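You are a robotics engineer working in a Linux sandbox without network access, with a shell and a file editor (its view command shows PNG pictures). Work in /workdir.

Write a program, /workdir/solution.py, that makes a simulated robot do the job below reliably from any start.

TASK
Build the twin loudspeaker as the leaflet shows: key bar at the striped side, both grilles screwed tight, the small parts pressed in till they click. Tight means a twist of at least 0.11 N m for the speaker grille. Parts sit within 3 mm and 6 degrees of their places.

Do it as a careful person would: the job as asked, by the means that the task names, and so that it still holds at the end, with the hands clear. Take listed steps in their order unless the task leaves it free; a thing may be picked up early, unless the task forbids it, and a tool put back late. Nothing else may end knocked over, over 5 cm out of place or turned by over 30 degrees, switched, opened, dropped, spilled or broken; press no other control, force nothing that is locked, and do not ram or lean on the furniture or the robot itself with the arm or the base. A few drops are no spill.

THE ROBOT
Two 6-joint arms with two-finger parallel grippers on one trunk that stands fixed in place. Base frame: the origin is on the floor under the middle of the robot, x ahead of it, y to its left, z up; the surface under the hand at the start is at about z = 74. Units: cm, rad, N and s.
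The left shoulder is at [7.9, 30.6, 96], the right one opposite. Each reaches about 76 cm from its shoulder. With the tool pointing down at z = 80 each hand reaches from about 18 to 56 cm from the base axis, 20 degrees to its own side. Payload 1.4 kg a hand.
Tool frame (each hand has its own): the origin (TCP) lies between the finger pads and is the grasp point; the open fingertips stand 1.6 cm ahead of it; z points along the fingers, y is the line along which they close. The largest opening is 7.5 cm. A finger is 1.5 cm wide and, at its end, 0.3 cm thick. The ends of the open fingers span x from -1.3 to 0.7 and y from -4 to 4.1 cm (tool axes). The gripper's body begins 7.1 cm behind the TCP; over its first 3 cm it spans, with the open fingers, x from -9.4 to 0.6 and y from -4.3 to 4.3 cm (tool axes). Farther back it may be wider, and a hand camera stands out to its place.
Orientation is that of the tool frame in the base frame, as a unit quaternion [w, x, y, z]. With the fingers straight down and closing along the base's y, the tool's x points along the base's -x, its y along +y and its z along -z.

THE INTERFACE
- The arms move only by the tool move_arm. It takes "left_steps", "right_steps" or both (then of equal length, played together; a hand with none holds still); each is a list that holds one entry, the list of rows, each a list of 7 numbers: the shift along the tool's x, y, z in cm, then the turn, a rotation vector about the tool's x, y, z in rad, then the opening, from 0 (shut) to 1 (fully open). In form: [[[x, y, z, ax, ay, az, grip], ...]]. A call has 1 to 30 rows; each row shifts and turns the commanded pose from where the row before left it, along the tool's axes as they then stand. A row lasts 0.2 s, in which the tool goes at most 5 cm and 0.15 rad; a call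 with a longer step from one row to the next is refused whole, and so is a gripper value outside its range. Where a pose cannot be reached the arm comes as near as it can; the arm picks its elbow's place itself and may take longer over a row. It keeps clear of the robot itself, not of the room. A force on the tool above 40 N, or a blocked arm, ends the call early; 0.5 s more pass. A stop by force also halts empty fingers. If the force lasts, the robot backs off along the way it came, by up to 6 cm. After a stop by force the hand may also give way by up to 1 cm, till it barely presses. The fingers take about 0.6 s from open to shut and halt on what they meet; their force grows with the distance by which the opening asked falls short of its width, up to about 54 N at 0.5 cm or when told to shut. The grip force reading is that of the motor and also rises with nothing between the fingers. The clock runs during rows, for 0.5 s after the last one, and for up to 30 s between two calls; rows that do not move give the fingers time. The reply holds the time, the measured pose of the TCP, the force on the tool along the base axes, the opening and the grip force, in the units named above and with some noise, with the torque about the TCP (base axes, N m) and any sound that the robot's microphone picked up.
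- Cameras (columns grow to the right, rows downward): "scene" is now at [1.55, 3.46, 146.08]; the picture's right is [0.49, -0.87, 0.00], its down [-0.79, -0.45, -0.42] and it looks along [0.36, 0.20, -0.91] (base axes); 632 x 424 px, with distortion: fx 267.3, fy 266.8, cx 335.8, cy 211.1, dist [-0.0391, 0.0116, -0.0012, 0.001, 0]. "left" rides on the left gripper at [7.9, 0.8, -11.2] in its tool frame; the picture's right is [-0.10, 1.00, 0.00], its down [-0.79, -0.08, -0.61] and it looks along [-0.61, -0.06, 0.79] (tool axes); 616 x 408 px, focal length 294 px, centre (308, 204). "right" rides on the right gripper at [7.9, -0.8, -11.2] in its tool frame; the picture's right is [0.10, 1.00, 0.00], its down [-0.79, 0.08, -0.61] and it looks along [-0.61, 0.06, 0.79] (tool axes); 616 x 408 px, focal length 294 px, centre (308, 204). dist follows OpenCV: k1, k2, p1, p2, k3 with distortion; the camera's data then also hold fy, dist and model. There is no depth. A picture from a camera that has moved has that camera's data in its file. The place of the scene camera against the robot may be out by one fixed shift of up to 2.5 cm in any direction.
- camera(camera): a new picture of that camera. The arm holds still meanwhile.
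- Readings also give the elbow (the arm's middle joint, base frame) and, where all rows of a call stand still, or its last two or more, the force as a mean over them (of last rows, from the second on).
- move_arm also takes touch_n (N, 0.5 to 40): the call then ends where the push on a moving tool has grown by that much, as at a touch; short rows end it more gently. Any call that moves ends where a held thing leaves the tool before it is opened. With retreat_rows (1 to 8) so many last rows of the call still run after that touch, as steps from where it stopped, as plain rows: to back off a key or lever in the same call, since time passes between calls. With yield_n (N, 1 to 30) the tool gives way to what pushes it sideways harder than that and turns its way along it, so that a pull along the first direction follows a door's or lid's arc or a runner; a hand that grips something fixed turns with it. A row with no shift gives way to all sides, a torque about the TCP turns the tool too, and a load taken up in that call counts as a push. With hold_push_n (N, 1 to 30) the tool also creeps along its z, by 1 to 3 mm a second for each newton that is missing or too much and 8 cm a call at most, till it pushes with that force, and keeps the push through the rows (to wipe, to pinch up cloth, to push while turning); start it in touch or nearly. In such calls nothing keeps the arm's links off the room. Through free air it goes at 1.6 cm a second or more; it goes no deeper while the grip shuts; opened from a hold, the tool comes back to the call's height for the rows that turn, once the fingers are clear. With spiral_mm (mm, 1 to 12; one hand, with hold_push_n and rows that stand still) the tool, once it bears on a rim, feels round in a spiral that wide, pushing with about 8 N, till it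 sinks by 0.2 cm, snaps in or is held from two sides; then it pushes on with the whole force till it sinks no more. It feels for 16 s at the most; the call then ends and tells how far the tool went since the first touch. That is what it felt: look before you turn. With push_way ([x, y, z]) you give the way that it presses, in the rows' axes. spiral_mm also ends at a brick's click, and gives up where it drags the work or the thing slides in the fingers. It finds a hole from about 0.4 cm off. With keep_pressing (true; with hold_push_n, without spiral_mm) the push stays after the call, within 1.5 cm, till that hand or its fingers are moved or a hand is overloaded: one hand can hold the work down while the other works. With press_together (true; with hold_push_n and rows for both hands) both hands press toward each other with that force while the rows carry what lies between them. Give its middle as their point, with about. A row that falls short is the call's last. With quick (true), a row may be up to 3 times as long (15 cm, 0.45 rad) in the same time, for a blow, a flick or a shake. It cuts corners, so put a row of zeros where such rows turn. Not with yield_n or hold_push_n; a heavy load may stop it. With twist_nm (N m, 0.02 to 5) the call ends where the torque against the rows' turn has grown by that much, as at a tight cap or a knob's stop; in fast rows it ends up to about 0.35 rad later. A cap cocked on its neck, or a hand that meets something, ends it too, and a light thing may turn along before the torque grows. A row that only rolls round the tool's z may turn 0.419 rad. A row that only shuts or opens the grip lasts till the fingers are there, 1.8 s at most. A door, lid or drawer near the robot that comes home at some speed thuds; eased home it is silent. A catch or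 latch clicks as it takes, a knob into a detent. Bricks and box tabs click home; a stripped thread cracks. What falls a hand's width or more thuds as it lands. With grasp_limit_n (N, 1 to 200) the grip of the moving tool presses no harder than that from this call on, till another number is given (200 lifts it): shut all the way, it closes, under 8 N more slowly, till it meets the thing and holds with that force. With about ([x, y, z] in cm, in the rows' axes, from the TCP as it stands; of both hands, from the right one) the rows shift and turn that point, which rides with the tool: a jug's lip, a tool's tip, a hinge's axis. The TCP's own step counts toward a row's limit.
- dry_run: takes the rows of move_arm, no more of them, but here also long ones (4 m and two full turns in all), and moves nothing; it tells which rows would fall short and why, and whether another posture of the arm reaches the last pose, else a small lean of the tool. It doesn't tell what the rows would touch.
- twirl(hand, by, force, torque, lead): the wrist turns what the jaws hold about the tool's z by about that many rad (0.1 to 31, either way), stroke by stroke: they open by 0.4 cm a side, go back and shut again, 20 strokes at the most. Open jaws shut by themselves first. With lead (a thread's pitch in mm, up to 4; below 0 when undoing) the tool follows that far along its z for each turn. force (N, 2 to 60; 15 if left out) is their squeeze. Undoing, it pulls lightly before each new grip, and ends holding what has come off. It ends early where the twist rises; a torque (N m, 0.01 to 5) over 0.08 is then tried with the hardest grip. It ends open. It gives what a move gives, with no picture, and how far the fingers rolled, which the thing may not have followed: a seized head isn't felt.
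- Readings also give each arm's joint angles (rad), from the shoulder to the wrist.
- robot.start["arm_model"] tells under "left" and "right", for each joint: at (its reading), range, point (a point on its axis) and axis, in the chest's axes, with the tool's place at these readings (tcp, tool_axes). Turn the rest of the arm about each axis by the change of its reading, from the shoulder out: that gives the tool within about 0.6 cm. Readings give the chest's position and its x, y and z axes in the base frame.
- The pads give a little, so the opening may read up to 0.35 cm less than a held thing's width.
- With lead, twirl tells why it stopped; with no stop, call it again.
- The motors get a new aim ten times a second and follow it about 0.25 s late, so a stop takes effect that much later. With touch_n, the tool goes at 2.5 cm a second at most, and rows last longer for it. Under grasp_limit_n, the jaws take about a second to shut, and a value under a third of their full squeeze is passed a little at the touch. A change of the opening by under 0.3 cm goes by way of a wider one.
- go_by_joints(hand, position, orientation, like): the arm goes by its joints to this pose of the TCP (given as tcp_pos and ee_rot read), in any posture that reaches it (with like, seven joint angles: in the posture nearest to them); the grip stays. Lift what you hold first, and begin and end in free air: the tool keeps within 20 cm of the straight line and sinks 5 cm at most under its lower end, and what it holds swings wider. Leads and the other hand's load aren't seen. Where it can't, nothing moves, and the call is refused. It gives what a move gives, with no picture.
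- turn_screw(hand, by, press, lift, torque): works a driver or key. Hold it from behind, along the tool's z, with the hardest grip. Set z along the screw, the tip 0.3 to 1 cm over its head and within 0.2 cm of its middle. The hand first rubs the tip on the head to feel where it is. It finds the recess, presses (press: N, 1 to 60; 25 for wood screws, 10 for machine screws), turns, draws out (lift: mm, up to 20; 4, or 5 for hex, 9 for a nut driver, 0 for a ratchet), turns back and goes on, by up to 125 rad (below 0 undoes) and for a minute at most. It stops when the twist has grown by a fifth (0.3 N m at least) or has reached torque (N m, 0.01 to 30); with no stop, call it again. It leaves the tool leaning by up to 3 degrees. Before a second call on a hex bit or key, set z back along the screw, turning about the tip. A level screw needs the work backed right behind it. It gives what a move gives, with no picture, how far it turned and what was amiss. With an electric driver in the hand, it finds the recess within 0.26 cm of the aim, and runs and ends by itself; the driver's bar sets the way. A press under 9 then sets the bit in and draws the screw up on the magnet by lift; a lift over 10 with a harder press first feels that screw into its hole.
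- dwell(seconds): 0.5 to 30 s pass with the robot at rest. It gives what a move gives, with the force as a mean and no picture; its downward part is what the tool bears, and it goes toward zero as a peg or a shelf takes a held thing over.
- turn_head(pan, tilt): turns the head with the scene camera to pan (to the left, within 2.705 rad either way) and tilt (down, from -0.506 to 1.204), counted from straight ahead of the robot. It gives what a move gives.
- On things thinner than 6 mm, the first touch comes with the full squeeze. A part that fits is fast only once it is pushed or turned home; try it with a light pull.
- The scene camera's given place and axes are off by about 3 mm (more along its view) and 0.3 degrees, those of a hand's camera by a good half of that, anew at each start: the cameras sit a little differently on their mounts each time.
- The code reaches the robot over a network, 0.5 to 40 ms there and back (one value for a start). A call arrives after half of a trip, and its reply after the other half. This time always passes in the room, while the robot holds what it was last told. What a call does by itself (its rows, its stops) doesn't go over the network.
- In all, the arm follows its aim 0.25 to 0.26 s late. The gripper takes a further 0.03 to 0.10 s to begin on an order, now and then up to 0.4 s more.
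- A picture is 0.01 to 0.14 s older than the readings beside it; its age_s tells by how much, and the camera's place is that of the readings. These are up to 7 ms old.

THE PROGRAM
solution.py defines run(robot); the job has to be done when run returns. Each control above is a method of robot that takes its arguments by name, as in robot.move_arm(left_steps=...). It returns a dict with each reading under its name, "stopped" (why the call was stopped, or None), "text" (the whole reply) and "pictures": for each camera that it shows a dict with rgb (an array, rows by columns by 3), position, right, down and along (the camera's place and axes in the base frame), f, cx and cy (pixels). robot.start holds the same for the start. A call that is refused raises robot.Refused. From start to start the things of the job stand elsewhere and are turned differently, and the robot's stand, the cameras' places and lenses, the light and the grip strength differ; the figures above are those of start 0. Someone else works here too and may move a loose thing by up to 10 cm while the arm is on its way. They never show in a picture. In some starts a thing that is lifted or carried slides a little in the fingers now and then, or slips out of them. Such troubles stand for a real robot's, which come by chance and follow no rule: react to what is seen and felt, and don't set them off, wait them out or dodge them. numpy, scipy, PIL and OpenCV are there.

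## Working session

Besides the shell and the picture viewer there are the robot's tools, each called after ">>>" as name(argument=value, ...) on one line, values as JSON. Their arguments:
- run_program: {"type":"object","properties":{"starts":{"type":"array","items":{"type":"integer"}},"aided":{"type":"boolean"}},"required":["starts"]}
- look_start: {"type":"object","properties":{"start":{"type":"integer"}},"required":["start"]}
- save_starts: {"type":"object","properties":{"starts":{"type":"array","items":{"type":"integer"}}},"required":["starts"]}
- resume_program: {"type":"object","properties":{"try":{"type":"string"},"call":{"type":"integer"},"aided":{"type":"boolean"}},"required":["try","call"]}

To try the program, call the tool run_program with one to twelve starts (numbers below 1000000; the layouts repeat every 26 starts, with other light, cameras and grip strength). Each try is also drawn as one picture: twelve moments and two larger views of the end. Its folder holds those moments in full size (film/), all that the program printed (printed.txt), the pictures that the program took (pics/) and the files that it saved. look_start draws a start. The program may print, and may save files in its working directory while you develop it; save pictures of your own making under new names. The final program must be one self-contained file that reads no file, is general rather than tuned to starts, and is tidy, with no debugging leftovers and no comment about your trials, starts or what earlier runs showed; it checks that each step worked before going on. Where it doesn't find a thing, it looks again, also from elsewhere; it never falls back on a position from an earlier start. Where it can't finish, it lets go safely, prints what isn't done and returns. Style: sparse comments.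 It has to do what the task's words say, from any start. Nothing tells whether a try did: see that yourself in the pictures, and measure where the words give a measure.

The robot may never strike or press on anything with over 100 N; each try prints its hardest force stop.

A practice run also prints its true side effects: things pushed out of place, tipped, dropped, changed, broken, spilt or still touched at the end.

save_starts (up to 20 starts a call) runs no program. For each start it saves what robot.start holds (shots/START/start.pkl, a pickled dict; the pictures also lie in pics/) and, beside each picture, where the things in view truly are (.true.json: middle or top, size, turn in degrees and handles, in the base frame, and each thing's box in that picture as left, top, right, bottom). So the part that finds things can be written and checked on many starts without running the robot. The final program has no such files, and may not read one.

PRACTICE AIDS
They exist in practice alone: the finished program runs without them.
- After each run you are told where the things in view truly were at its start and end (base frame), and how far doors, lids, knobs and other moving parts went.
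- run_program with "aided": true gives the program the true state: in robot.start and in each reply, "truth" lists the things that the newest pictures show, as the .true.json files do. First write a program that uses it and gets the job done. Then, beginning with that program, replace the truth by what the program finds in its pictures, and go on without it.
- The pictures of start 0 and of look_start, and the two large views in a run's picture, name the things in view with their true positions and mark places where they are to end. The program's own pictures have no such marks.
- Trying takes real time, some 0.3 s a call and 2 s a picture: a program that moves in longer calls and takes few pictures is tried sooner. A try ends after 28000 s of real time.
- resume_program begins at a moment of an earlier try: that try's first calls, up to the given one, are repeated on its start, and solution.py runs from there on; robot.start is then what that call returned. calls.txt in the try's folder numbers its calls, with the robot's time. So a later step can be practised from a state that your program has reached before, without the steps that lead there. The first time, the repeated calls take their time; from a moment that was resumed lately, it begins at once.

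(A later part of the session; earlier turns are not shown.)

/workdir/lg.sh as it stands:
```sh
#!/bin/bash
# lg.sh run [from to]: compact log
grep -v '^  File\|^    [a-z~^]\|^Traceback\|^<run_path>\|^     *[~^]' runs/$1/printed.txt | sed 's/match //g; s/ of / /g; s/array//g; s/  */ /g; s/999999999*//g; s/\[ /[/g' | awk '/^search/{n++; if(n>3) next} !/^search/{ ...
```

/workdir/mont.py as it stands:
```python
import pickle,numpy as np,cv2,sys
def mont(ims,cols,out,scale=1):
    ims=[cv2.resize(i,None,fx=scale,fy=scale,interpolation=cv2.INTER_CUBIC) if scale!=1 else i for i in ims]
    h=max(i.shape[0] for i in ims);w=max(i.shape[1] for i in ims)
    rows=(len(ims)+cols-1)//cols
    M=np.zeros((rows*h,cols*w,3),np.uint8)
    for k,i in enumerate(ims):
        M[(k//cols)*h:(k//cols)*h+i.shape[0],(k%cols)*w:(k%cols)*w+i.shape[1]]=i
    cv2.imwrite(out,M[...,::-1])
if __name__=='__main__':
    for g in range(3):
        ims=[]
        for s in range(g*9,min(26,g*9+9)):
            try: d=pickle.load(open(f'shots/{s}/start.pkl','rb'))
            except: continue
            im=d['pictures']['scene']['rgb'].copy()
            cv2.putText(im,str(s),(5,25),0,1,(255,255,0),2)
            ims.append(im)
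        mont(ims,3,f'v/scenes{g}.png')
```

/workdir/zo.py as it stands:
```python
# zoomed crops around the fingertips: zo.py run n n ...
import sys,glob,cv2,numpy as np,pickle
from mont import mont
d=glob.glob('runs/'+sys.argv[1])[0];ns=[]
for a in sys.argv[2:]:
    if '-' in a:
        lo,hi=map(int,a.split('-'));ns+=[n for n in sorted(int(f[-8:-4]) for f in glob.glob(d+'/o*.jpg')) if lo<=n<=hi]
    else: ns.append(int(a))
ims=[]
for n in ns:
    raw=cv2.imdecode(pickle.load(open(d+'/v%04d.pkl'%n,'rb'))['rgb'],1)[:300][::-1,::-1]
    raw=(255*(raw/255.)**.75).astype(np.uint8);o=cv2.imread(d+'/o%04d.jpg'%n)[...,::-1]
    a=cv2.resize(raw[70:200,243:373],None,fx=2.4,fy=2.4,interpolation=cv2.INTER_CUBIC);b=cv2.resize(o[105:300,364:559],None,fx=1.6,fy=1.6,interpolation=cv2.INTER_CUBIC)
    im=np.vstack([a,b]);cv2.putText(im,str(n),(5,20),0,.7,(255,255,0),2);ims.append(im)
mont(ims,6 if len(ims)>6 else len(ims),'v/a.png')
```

```bash
cd /workdir; ./lg.sh 030_start5 | sed -n '/^fit radio/,$p' | head -24; ./lg.sh 030_start7 | grep -v "^ hosts.*held" | grep -v "^ aligned\|^ lowered" | head -75;  python zo.py 030_start5 495 497 504 509 518 527 531 549 578 667
```

```text
fit radio at 40.0, -33.1 right pitch -0 cost 1.2 short 0.0
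 grip miss [-0.24 -0.11 0.65] width 2.11 2.24 25.4 505
 hosts [0.81 229, 0.37 233] [1, 2] held 0.60 116 1 [-0.06 -0.01 2.39] [0.33 0.17 -14.98] 510
 hosts [0.75 224, 0.26 220] [3, 1] held 0.59 115 1 [-0.04 -0.01 2.4 ] [-0.13 -0.44 -15.15] 517
 hosts [0.75 225, 0.30 203] [1, 3] held 0.58 116 1 [-0.03 -0.01 2.4 ] [-0.78 -0.51 -15.07] 526
 aligned [-0.46 -0.49 8.23] [-0.27 -0.91 0.04] 529
 lowered [-0.45 -0.49 5.25] [-0.33 -0.87 0.04] to -0.87 530
 hosts [0.77 228, 0.27 197] [7, 5] held 0.61 116 0 [-0.03 -0.01 2.4 ] [-0.14 -1.22 -15.03] 531
 blocked [-0. -1.65 5.74] [-0.28 -1.2 -0.11] 531
 hosts [0.77 226, 0.30 213] [6, 2] held 0.60 115 0 [-0.02 -0.01 2.4 ] [0.27 -1.36 -14.99] 534
 hosts [0.77 229, 0.31 213] [1, 1] held 0.58 115 0 [-0.02 -0.01 2.4 ] [0.33 -1.76 -14.88] 543
 aligned [-0.3 -0.47 8.98] [0.9 -1.16 0.22] 547
 lowered [-0.27 0.28 4.88] [1. -1.07 0.23] to -0.87 548
 hosts [0.76 230, 0.24 202] [5, 3] held 0.63 116 0 [-0.02 -0.01 2.4 ] [1.2 -1.11 -14.71] 549
 blocked [-0.16 -0.62 5.04] [1.06 -1.27 0.22] 549
 hosts [0.77 231, 0.22 214] [5, 2] held 0.57 116 0 [-0.02 -0.01 2.4 ] [1.35 -1.63 -14.75] 559
 hosts [0.76 228, 0.29 210] [3, 3] held 0.58 117 0 [-0.02 -0.01 2.4 ] [1.71 -1.93 -14.94] 568
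 aligned [0.15 -0.59 8.87] [2.15 -1.84 0.06] 576
 lowered [0.81 -0.33 4.51] [2.08 -1.79 0.02] to -0.87 577
 hosts [0.76 228, 0.25 200] [7, 3] held 0.61 116 0 [-0.02 -0.01 2.4 ] [2.35 -1.7 -14.91] 578
 blocked [-0.05 -0.56 5.04] [2.13 -1.99 0.09] 578
 hosts [0.76 227, 0.30 214] [2, 3] held 0.59 116 0 [-0.02 -0.01 2.4 ] [2.64 -1.81 -15.23] 588
 hosts [0.77 223, 0.29 214] [3, 4] held 0.59 115 0 [-0.02 -0.01 2.4 ] [2.87 -1.94 -15.38] 597
 aligned [-1.54 0.02 7.7 ] [3.14 -2.07 0.27] 605
search ['rivet'] doubt_surplus []
search ['rivet'] survey [0]
search ['rivet'] survey [0.55]
   (+20 searches)
[leaflet at 81.4, 11.8, case at 53.5, 10.4, rack at 53.5, -14.9, baffle at 56.8, 46.5, battery at 40.9, 41.5, amplifier at 51.8, 29.9, pad at 30.7, 28.5, pad at 36.9, 22.
{'rivet': -1}
== state inspected after call 168 real 432 s, cpu 113
case to [36. 6. 74.] -158.78437573881928 [driver at 35.5, 6.1, rivet at 35.7, 12.4] cost 11.5
shift driver at 35.5, 6.1 left pitch 10 [30. -12. 74.] tilt 0
 grip miss [-1.19 0.34 0.74] width 4.27 4.4 22.1 176
 held 0.77 89 3 [0.75 0.01 4.15] [0.3 0.22 -21.14] 180
 set down [-1. -0.15 -0.27] [0.08 0.09 -0.01]
shift rivet at 35.6, 12.4 left pitch 10 [40. 32. 74.] tilt 0
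 grip miss [-0.12 0.03 0.34] width 1.28 1.4 22.3 198
 held 0.70 48 1 [0.36 0.01 2.8 ] [0.6 0.69 34.27] 202
 set down [-1.39 0.14 -0.85] [-0.07 0.36 -0.07]
Looking for the rivet again.
 209
search ['rivet'] look [([39.87, 32.07, 74. ]), 28]
search ['rivet'] look [([39.87, 32.07, 74. ]), 34]
search ['rivet'] doubt_surplus []
   (+12 searches)
case to [36. 6. 74.] -158.78005315550905 [] cost 5.0
shift case at 53.5, 10.4 left pitch 10 [36. 6. 74.] tilt 0
 grip miss [0.88 -0.61 0.21] width 0.27 0.25 56.8 304
 held 0.48 260 4 [0.7 -5.64 4.28] [-0.24 0.88 -158.4 ] 308
 set down [2.84 -2.02 -0.15] [-0.23 -0.02 0.02]
== state case after call 316 real 697 s, cpu 194
fit pad at 36.9, 22.9 left pitch 26 cost 0.9 short 0.0
 grip miss [1.1 -0.22 -0.45] width 4.93 5.0 22.1 325
 down [0.36 0.24 2.41] [0.02 0.16 0.19] 336
 bore 3 [0.29 0.58 2.25] [0.3 -0.1 4.1] 337
 hosts [0.72 376] [0] seated? [0.92 83, 0.89 82] [0, 9] [([-0.3, 1.2, -0.2, 2.1, -0.1, 0.5]), ([-0.4, 0.8, 0.1, 1.4, 0. , 0.6])] 342
== state pad after call 342 real 721 s, cpu 196
fit pad at 30.7, 28.5 left pitch 26 cost 0.9 short 0.0
 grip miss [-0.51 -0.49 0.3 ] width 4.94 5.0 22.8 350
 down [0.38 -0.67 0.18] [-0.08 0.42 0.14] 359
 bore 3 [0.31 -0.54 0.31] [-0.4 0.3 4.6] 360
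 hosts [0.65 324] [5] seated? [0.91 82, 0.88 82] [0, 8] [([-0.4, 1.1, -0.2, 2. , -0.1, 0.1]), ([-0.4, 0.6, 0.1, 1.3, -0. , 0.2])] 365
== state pad after call 365 real 747 s, cpu 197
fit battery at 40.9, 41.5 left pitch 10 cost 0.3 short 0.0
 grip miss [1.56 -0.39 0.54] width 3.68 3.7 23.2 372
 down [0.32 0.63 0.82] [-0.26 0.21 0.27] 385
 bore 3 [0.06 0.93 0.63] [-0.9 0.3 3. ] 386
 hosts [0.74 276] [0] seated? [0.55 136, 0.52 136] [0, 1] [([-1.5, -0.6, -0.9, -1.4, -0.2, -0.1]), ([-1. , -0.3, -0.1, -0. , -0. , -0.3])] 391
== state battery after call 391 real 772 s, cpu 199
fit amplifier at 51.8, 29.9 left pitch 10 cost 0.3 short 0.0
 grip miss [0.47 0.05 0.85] width 2.14 2.2 21.6 399
 blocked [1.69 -1.75 7.82] [-0.07 -0.3 0.11] 413
 down [-0.56 0.46 0.85] [0.66 0.36 0.07] 426
 bore 3 [-0.65 0.47 0.82] [1.5 -1.4 4.2] 427
 hosts [0.81 317] [0] seated? [0.47 247, 0.46 247] [0, 3] [([0.3, 0.5, 1.2, 0.1, 0.2, 0.1]), ([0.3, 0.4, 1.1, -0. , 0.2, 0.1])] 432
== state amplifier after call 432 real 807 s, cpu 201
shift radio at 64.9, 15.8 left pitch 33 [48. 24. 74.] tilt 0
 grip miss [0.38 -0.31 0.52] width 2.51 2.24 22.2 440
 held 0.44 118 1 [0.78 -0. 2.27] [1.21 -0.71 -179.9 ] 444
 set down [-0.07 0.26 0.34] [-0.03 -0. 0.15]
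fit radio at 48.0, 24.0 left pitch 10 cost 0.2 short 0.0
 grip miss [-0.44 0.27 0.28] width 2.53 2.24 22.7 462
 blocked [1.68 -1.11 4.59] [0.35 -0.06 0.19] 474
 blocked [0.84 -1.11 4.91] [0.28 0.15 -0.36] 480
 blocked [0.81 -1.43 4.88] [0.14 0.31 0.08] 486
 blocked [1.67 -0.86 4.62] [0.37 0.14 -0.23] 493
 blocked [0.82 -1.68 4.92] [-0.16 0.43 -0.04] 522
 blocked [5.26 -1.16 5.43] [-0.12 -1.17 0.32] 537
Trying again: the radio doesn't go in.
 538
 held 0.69 128 0 [0.22 -0.01 2.35] [0.12 0.52 -179.84] 542
 set down [-0.47 -0.14 -0.3 ] [-0.26 0.27 0.06]
fit radio at 44.0, 24.0 left pitch 10 cost 0.2 short 0.0
 grip miss [0.82 0.21 0.66] width 2.47 2.24 21.7 558
 blocked [-0. -0.59 5.76] [0.23 -0.26 -0.42] 569
 blocked [-0.03 -0.66 5.89] [-0.07 -0.01 -0.09] 581
 blocked [-0.02 -1.02 5.59] [-0.39 0.14 0.11] 592
 blocked [0.5 -0.39 5.56] [-0.01 -0.35 -0.13] 621Traceback (most recent call last):
  File "/workdir/zo.py", line 11, in <module>
    raw=cv2.imdecode(pickle.load(open(d+'/v%04d.pkl'%n,'rb'))['rgb'],1)[:300][::-1,::-1]
                                 ~~~~^^^^^^^^^^^^^^^^^^^^^^^
FileNotFoundError: [Errno 2] No such file or directory: 'runs/030_start5/v0497.pkl'
```

View /workdir/v/a.png

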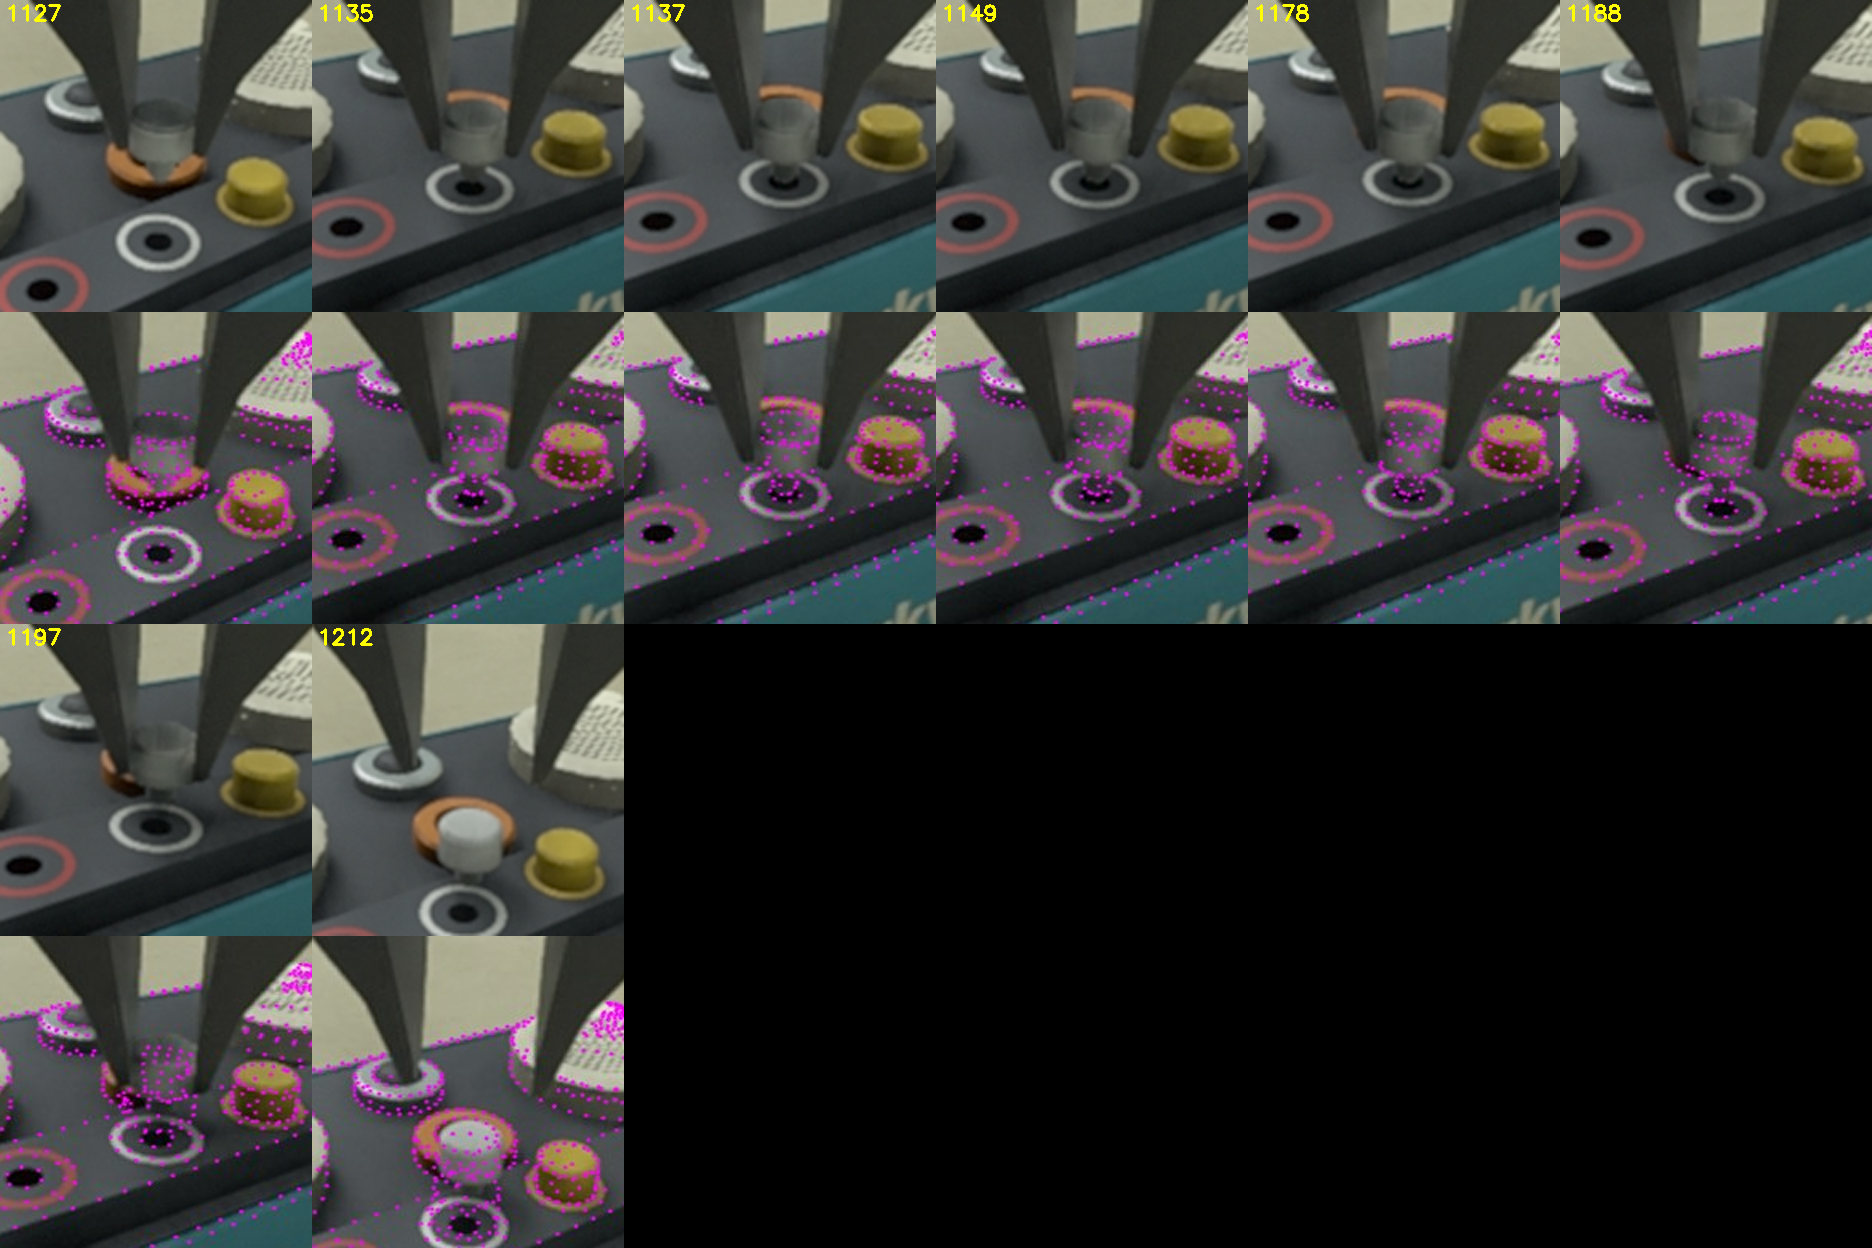

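```bash
cd /workdir; python - <<'E'
s=open('zo.py').read()
s=s.replace("d=glob.glob('runs/'+sys.argv[1])[0];ns=[]\nfor a in sys.argv[2:]:\n    if '-' in a:","ns=[]\nfor a in sys.argv[1:]:\n    if 'start' in a: d=glob.glob('runs/'+a)[0]\n    elif '-' in a:")
s=s.replace("ns+=[n for n in","ns+=[(d,n) for n in").replace("else: ns.append(int(a))","else: ns.append((d,min((int(f[-8:-4]) for f in glob.glob(d+'/o*.jpg')),key=lambda n:abs(n-int(a)))))").replace("for n in ns:","for d,n in ns:")
s=s.replace("raw[70:200,243:373]","raw[70+D:200+D,243:373]").replace("o[105:300,364:559]","o[105+D*3//2:300+D*3//2,364:559]").replace("ns=[]\n","ns=[];import os;D=int(os.environ.get('D',0))\n",1)
open('zo.py','w').write(s)
E
D=20 python zo.py 030_start5 495 504 510 526 531 549 030_start7 432 439 461 466 473 474
```

```text
(no output)
```

View /workdir/v/a.png

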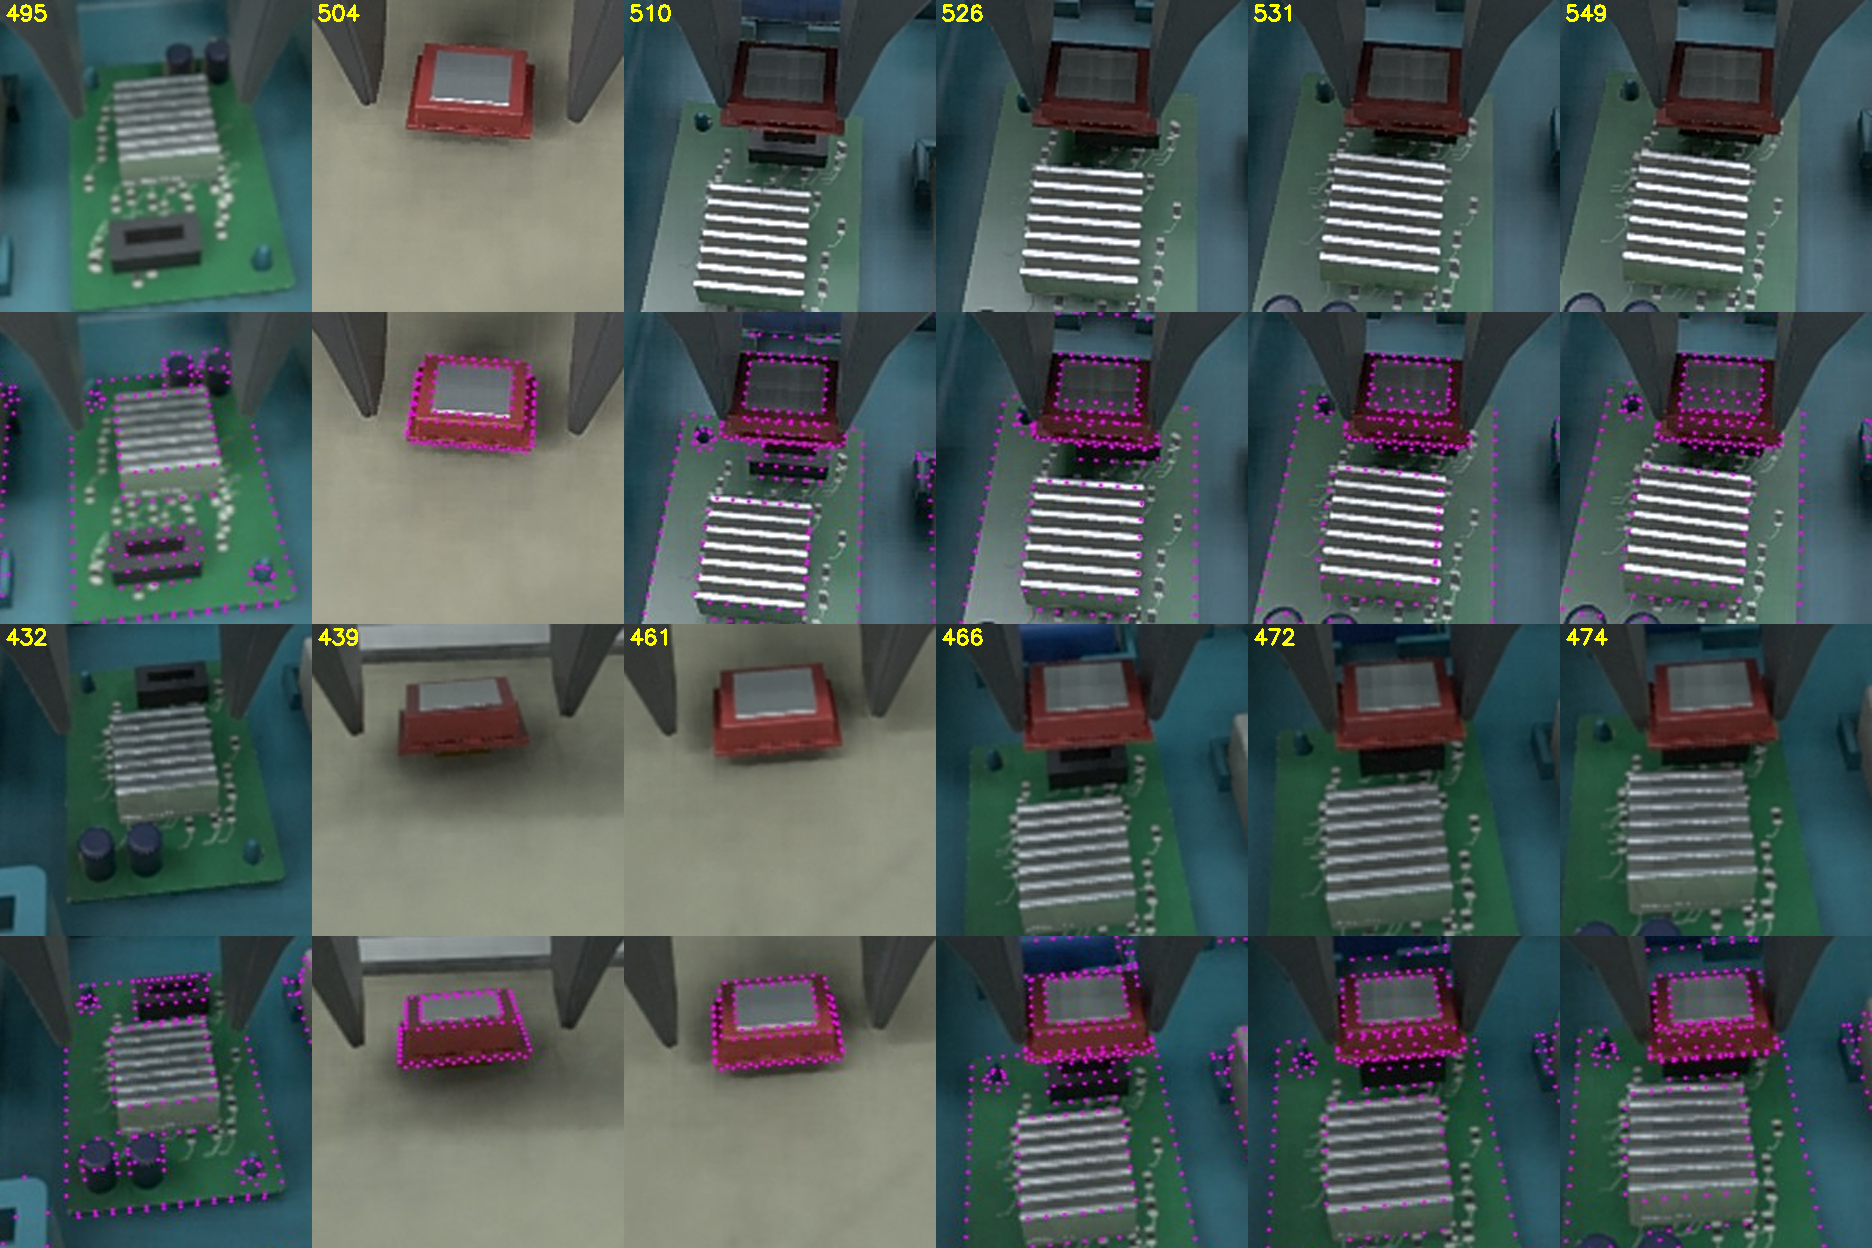

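```bash
cd /workdir; for r in 017_start2 018_start2 019_start2; do ./lg.sh $r | sed -n '/^fit radio/,/state radio/p' | grep -v "^ hosts.*held" | head -12; echo; done; ./lg.sh 030_start7 | sed -n '/^fit radio at 44/,$p' | grep -v "^ hosts.*held" | grep -v "^ aligned\|^ lowered\|^ blocked" | head -40; ./lg.sh 030_start14 | grep -v "^ hosts.*held" | grep -v "^ aligned\|^ lowered" | head -60; grep "^\[leaf" runs/030_start0/printed.txt
```

```text
fit radio at 45.2, -34.6 right pitch 18 cost 1.0 short 0.0
 grip miss [-0.36 -0.06 0.1 ]
 width 2.1 2.24 21.7
 host 0.12 178 5 held 0.67 123 0 [0.79 0.01 2.44] [-3.24 2.97 -1.16]
 host 0.11 160 0 held 0.63 123 0 [0.79 0. 2.43] [-3.89 2.4 -1.2 ]
 miss [-0.47 -0.32 10.5 ] [-0.66 -0.25 0.15] 235
 host 0.12 165 0 held 0.64 123 0 [0.79 0. 2.42] [-4.44 2.58 -1.36]
 miss [0.48 1.09 13.04] [-1.2 -0.07 -0.01] 244
 host 0.11 159 3 held 0.62 123 0 [0.79 0. 2.42] [-5.43 3.69 -1.51]
 miss [-1.36 0.3 7.96] [-2.19 1.05 -0.17] 253
 lowered [-1.04 -0.22 0.67] [-0.21 0.3 0.12] 262
 #263 move_arm the right tool went since the first touch: [-0.01, 0.23, -0.38] | heard: snap | stopped in row 5 (right hand): it sank and bears again, or is held from two

fit radio at 44.0, 24.0 left pitch 10 cost 0.2 short 0.0
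 grip miss [0.82 0.21 0.66] width 2.47 2.24 21.7 558
Trying again: the radio doesn't go in.
 639
 held 0.82 137 0 [0.19 -0. 2.21] [-0.88 0.43 -179.95] 643
 set down [0.89 1.54 -0.09] [0.15 -0.02 0.13]
fit radio at 44.1, 24.3 left pitch 10 cost 0.2 short 0.0
 grip miss [-0.43 0.32 -0.1 ] width 2.08 2.24 21.9 664
Trying again: the radio doesn't go in.
 835
 held 0.78 123 1 [-0.12 -0.05 3.27] [-1.95 1.05 -179.69] 839
 set down [-2.93 -0.04 -7.95] [-0.02 0.85 0.02]
Looking for the radio again.
 847
search ['radio'] look [([43.72, 23.99, 74. ]), 28]
fit radio at 42.4, 24.0 left pitch 26 cost 1.0 short 0.0
 grip miss [-0.03 0.26 0.49] width 2.5 2.24 20.8 870
Trying again: the radio doesn't go in.
 1049
 held 0.81 132 1 [-0.34 -0.03 2.92] [-1.35 0.29 -179.63] 1053
 set down [-3.61 0.6 -7.42] [0.28 0.75 0.01]
fit radio at 43.3, 24.1 left pitch 10 cost 0.2 short 0.0
 grip miss [0.27 0.59 0.12] width 2.48 2.24 22.6 1068
 bore 6 [3.43 -6.29 -5.59] [-2.8 0.3 7.4] 1130
 bore 12 [3.58 -6.38 -6.56] [-1.8 -0.2 14.1] 1131
 bore 18 [3.5 -5.67 -8.59] [0.2 -1.1 19.9] 1132
 hosts [0.76 248, 0.03 255] [1, 0] seated? [0.36 158, 0.14 153] [21, 1] [([7.3, 9.1, 20.7, -3.9, -7.4, 4.7]), ([-1.9, -0.2, -1.7, -0. , -0.4, -0. ])] 1137
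 hosts [0.74 517, 0.05 214] [1, 0] locate 0.45 116 [-2.2 0.5 0.33] [0. 0. 0.] 1139
 hosts [0.72 318, 0.04 250] [1, 0] locate 0.41 136 [-2.2 0.5 0.33] [0. 0. 0.] 1141
 hosts [0.76 326, 0.14 211] [2, 4] locate 0.60 150 [-2.63 1.35 0.23] [-12.64 -33.47 -1.49] 1143
 hosts [0.67 458, 0.13 130] [1, 4] locate 0.21 51 [-2.63 1.35 0.23] [-12.66 -33.47 -1.48] 1145
 hosts [0.70 513, 0.05 219] [3, 0] locate 0.77 124 [-2.34 1.88 -0.24] [0.22 -34.67 1.43] 1149
Looking for the radio again.
 1149
search ['radio'] look [([34.87, 4.63, 74. ]), 28]
search ['radio'] look [([34.87, 4.63, 74. ]), 34]
search ['radio'] doubt_surplus []
   (+45 searches)
 W.attempt(W.fit,seat);save(W,seat.name)
== state failed after call 1257 real 1552 s, cpu 275
[leaflet at 77.5, 8.9, case at 55.1, 6.3, rack at 49.3, -20.3, baffle at 35.6, 36.6, pad at 53.8, 54.0, pad at 50.8, 26.7, rivet at 40.6, 12.9, amplifier at 26.6, 21.1, d
{}
== state inspected after call 54 real 128 s, cpu 28
case to [32. -6. 74.] -58.65879988722186 [battery at 39.2, -2.1] cost 6.4
shift battery at 39.2, -2.1 right pitch 10 [34. -42. 74.] tilt 0
 grip miss [-0.7 -0.33 -0.18] width 3.68 3.7 25.2 63
 held 0.76 96 2 [0.24 -0.01 1.91] [-0.64 0.38 -29.26] 67
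 set down [-0.13 0.29 0.58] [0.17 0.14 -0.04]
shift case at 55.1, 6.3 left pitch 10 [32. -6. 74.] tilt 0
 grip miss [-0.56 0.13 -0.08] width 0.29 0.25 50.2 86
 held 0.72 297 2 [0.82 5.65 4.59] [-0.45 0.24 -59.09] 90
 set down [-1.71 -0.59 -0.37] [0.07 0.16 0.05]
== state case after call 97 real 177 s, cpu 34
fit pad at 50.8, 26.8 left pitch 10 cost 0.3 short 0.0
 grip miss [1.57 0.39 0.78] width 4.96 5.0 23.8 104
 down [-0.08 1.45 1.5 ] [0.68 0.44 0.07] 114
 bore 3 [-0.09 1.45 1.52] [-0.8 -1. 4.3] 115
 hosts [0.74 370] [4] seated? [0.94 34, 0.94 34] [0, 0] [([-0.1, -0.2, -0.3, -0.3, -1. , 1. ]), ([-0.3, -0.2, -0.4, 0. , -0.1, 0.3])] 120
== state pad after call 120 real 200 s, cpu 36
fit pad at 53.9, 54.1 left pitch 18 cost 0.9 short 0.0
 grip miss [0.81 0.53 -0.25] width 4.91 5.0 23.9 130
 blocked [1.78 -3.07 7.08] [-0.32 -0.4 -0.16] 141
 blocked [-1.09 -2.06 17.37] [0.41 2.35 -0.61] 163
 blocked [-0.38 -1.34 15.86] [1.07 2.07 -1.66] 192
 blocked [-1.35 -2.15 15.14] [0.48 2.75 -1.2 ] 221
 blocked [-1.62 -3.79 13.79] [-0.54 2.33 -1.44] 250
 blocked [-3.45 -2.82 13.5 ] [0.41 2.05 -1.15] 279
Trying again: the pad doesn't go in.
 280
 held 0.11 59 1 [0.51 0. 1.62] [0.67 0.97 -0.34] 284
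 set down [1.07 -1.17 9.68] [-0.35 1.39 0.01]
fit pad at 48.1, 19.6 left pitch 10 cost 0.5 short 0.0
 grip miss [0.8 -1.21 0.54] width 4.92 5.0 22.8 316
 down [-1.14 0.28 -1.58] [0.54 0.68 -0.46] 328
 bore 3 [-1.06 -0.28 -1.6 ] [2.9 -3.2 5.8] 329
 hosts [0.73 438] [4] seated? [0.90 35, 0.90 35] [0, 0] [([0.3, -0.3, -0.6, 1.7, 0.3, -0.9]), ([0.3, -0.6, -0.7, 0. , 0. , -0.6])] 334
== state pad after call 334 real 399 s, cpu 43
fit battery at 34.0, -42.0 right pitch 10 cost 0.5 short 0.0
 grip miss [0.8 -0.12 -0.03] width 3.69 3.7 25.7 343
 down [-0.1 0.16 0.8 ] [-0.31 0.09 0.29] 352
 bore 3 [-0.34 -0.01 0.76] [-2. -2.3 4.4] 353
 hosts [0.75 266] [1] seated? [0.64 138, 0.60 137] [0, 2] [([-1.5, 0.7, -0.5, 0.9, 1.1, -0.1]), ([-1.1, 0.6, -0.1, 0.2, 0.4, 0.1])] 358
== state battery after call 358 real 432 s, cpu 44
fit amplifier at 26.4, 21.3 left pitch 10 cost 0.8 short 0.0
 grip miss [-0.21 1.26 -1.24] width 2.1 2.2 23.6 371
 down [0.28 0.81 -0.29] [0.19 -0.19 0.12] 387
 bore 3 [0.23 1.01 -0.17] [-1. 1.5 4.3] 388
 hosts [0.76 254] [0] seated? [0.62 245, 0.62 245] [0, 0] [([-0.3, 0. , 0.8, -0.2, -0. , -0.1]), ([-0.2, 0.1, 0.6, -0. , -0. , -0. ])] 393
== state amplifier after call 393 real 469 s, cpu 46
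shift radio at 67.6, -31.6 right pitch 33 [42. -50. 74.] tilt 0
Looking for the radio again.
 399
search ['radio'] look [([67.6 , -31.64, 74. ]), 28]
shift radio at 61.0, -30.3 right pitch 26 [35.51 -39.72 74.09] tilt 38
Looking for the radio again.
 407
search ['radio'] look [([61.04, -30.31, 74. ]), 28]
search ['radio'] look [([61.04, -30.31, 74. ]), 34]
shift radio at 61.0, -30.3 right pitch 26 [35.51 -39.72 74.09] tilt 38
Looking for the radio again.
[leaflet at 72.2, 44.2, case at 40.8, 34.0, rack at 43.9, 10.1, baffle at 36.9, 59.7, grille at 24.9, 15.5, grille at 21.5, -0.7, driver at 23.2, -13.5, radio at 35.6, -7.9, white at 54.8, -2.5, rivet at 39.0, -17.3, rivet at 44.5, -18.8, pad at 46.0, 78.7, pad at 24.4, 61.7, amplifier at 22.3, 79.0, battery at 53.1, 59.7, driver at 56.3, 16.3, battery at 38.8, 11.8, yellow at 28.6, 27.8, rivet at 53.9, 37.9, tube at 60.1, 1.5, white at 53.5, -3.4, rivet at 64.6, 16.6, white at 59.9, 33.0, battery at 39.1, 3.7, knob at 27.8, 7.2, tweeter at 28.3, -4.1, radio at 33.1, -7.7, red at 31.9, 11.8, rivet at 57.1, 14.3]
```

```bash
cd /workdir; D=0 python zo.py 030_start7 197 209 211 213 030_start14 429 464 030_start5 305 306 030_start0 158 160; python - <<'E'
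import cv2,numpy as np
a=cv2.imread('/workdir/v/a.png');cv2.imwrite('/workdir/v/a.png',a)
E
```

```text
(no output)
```

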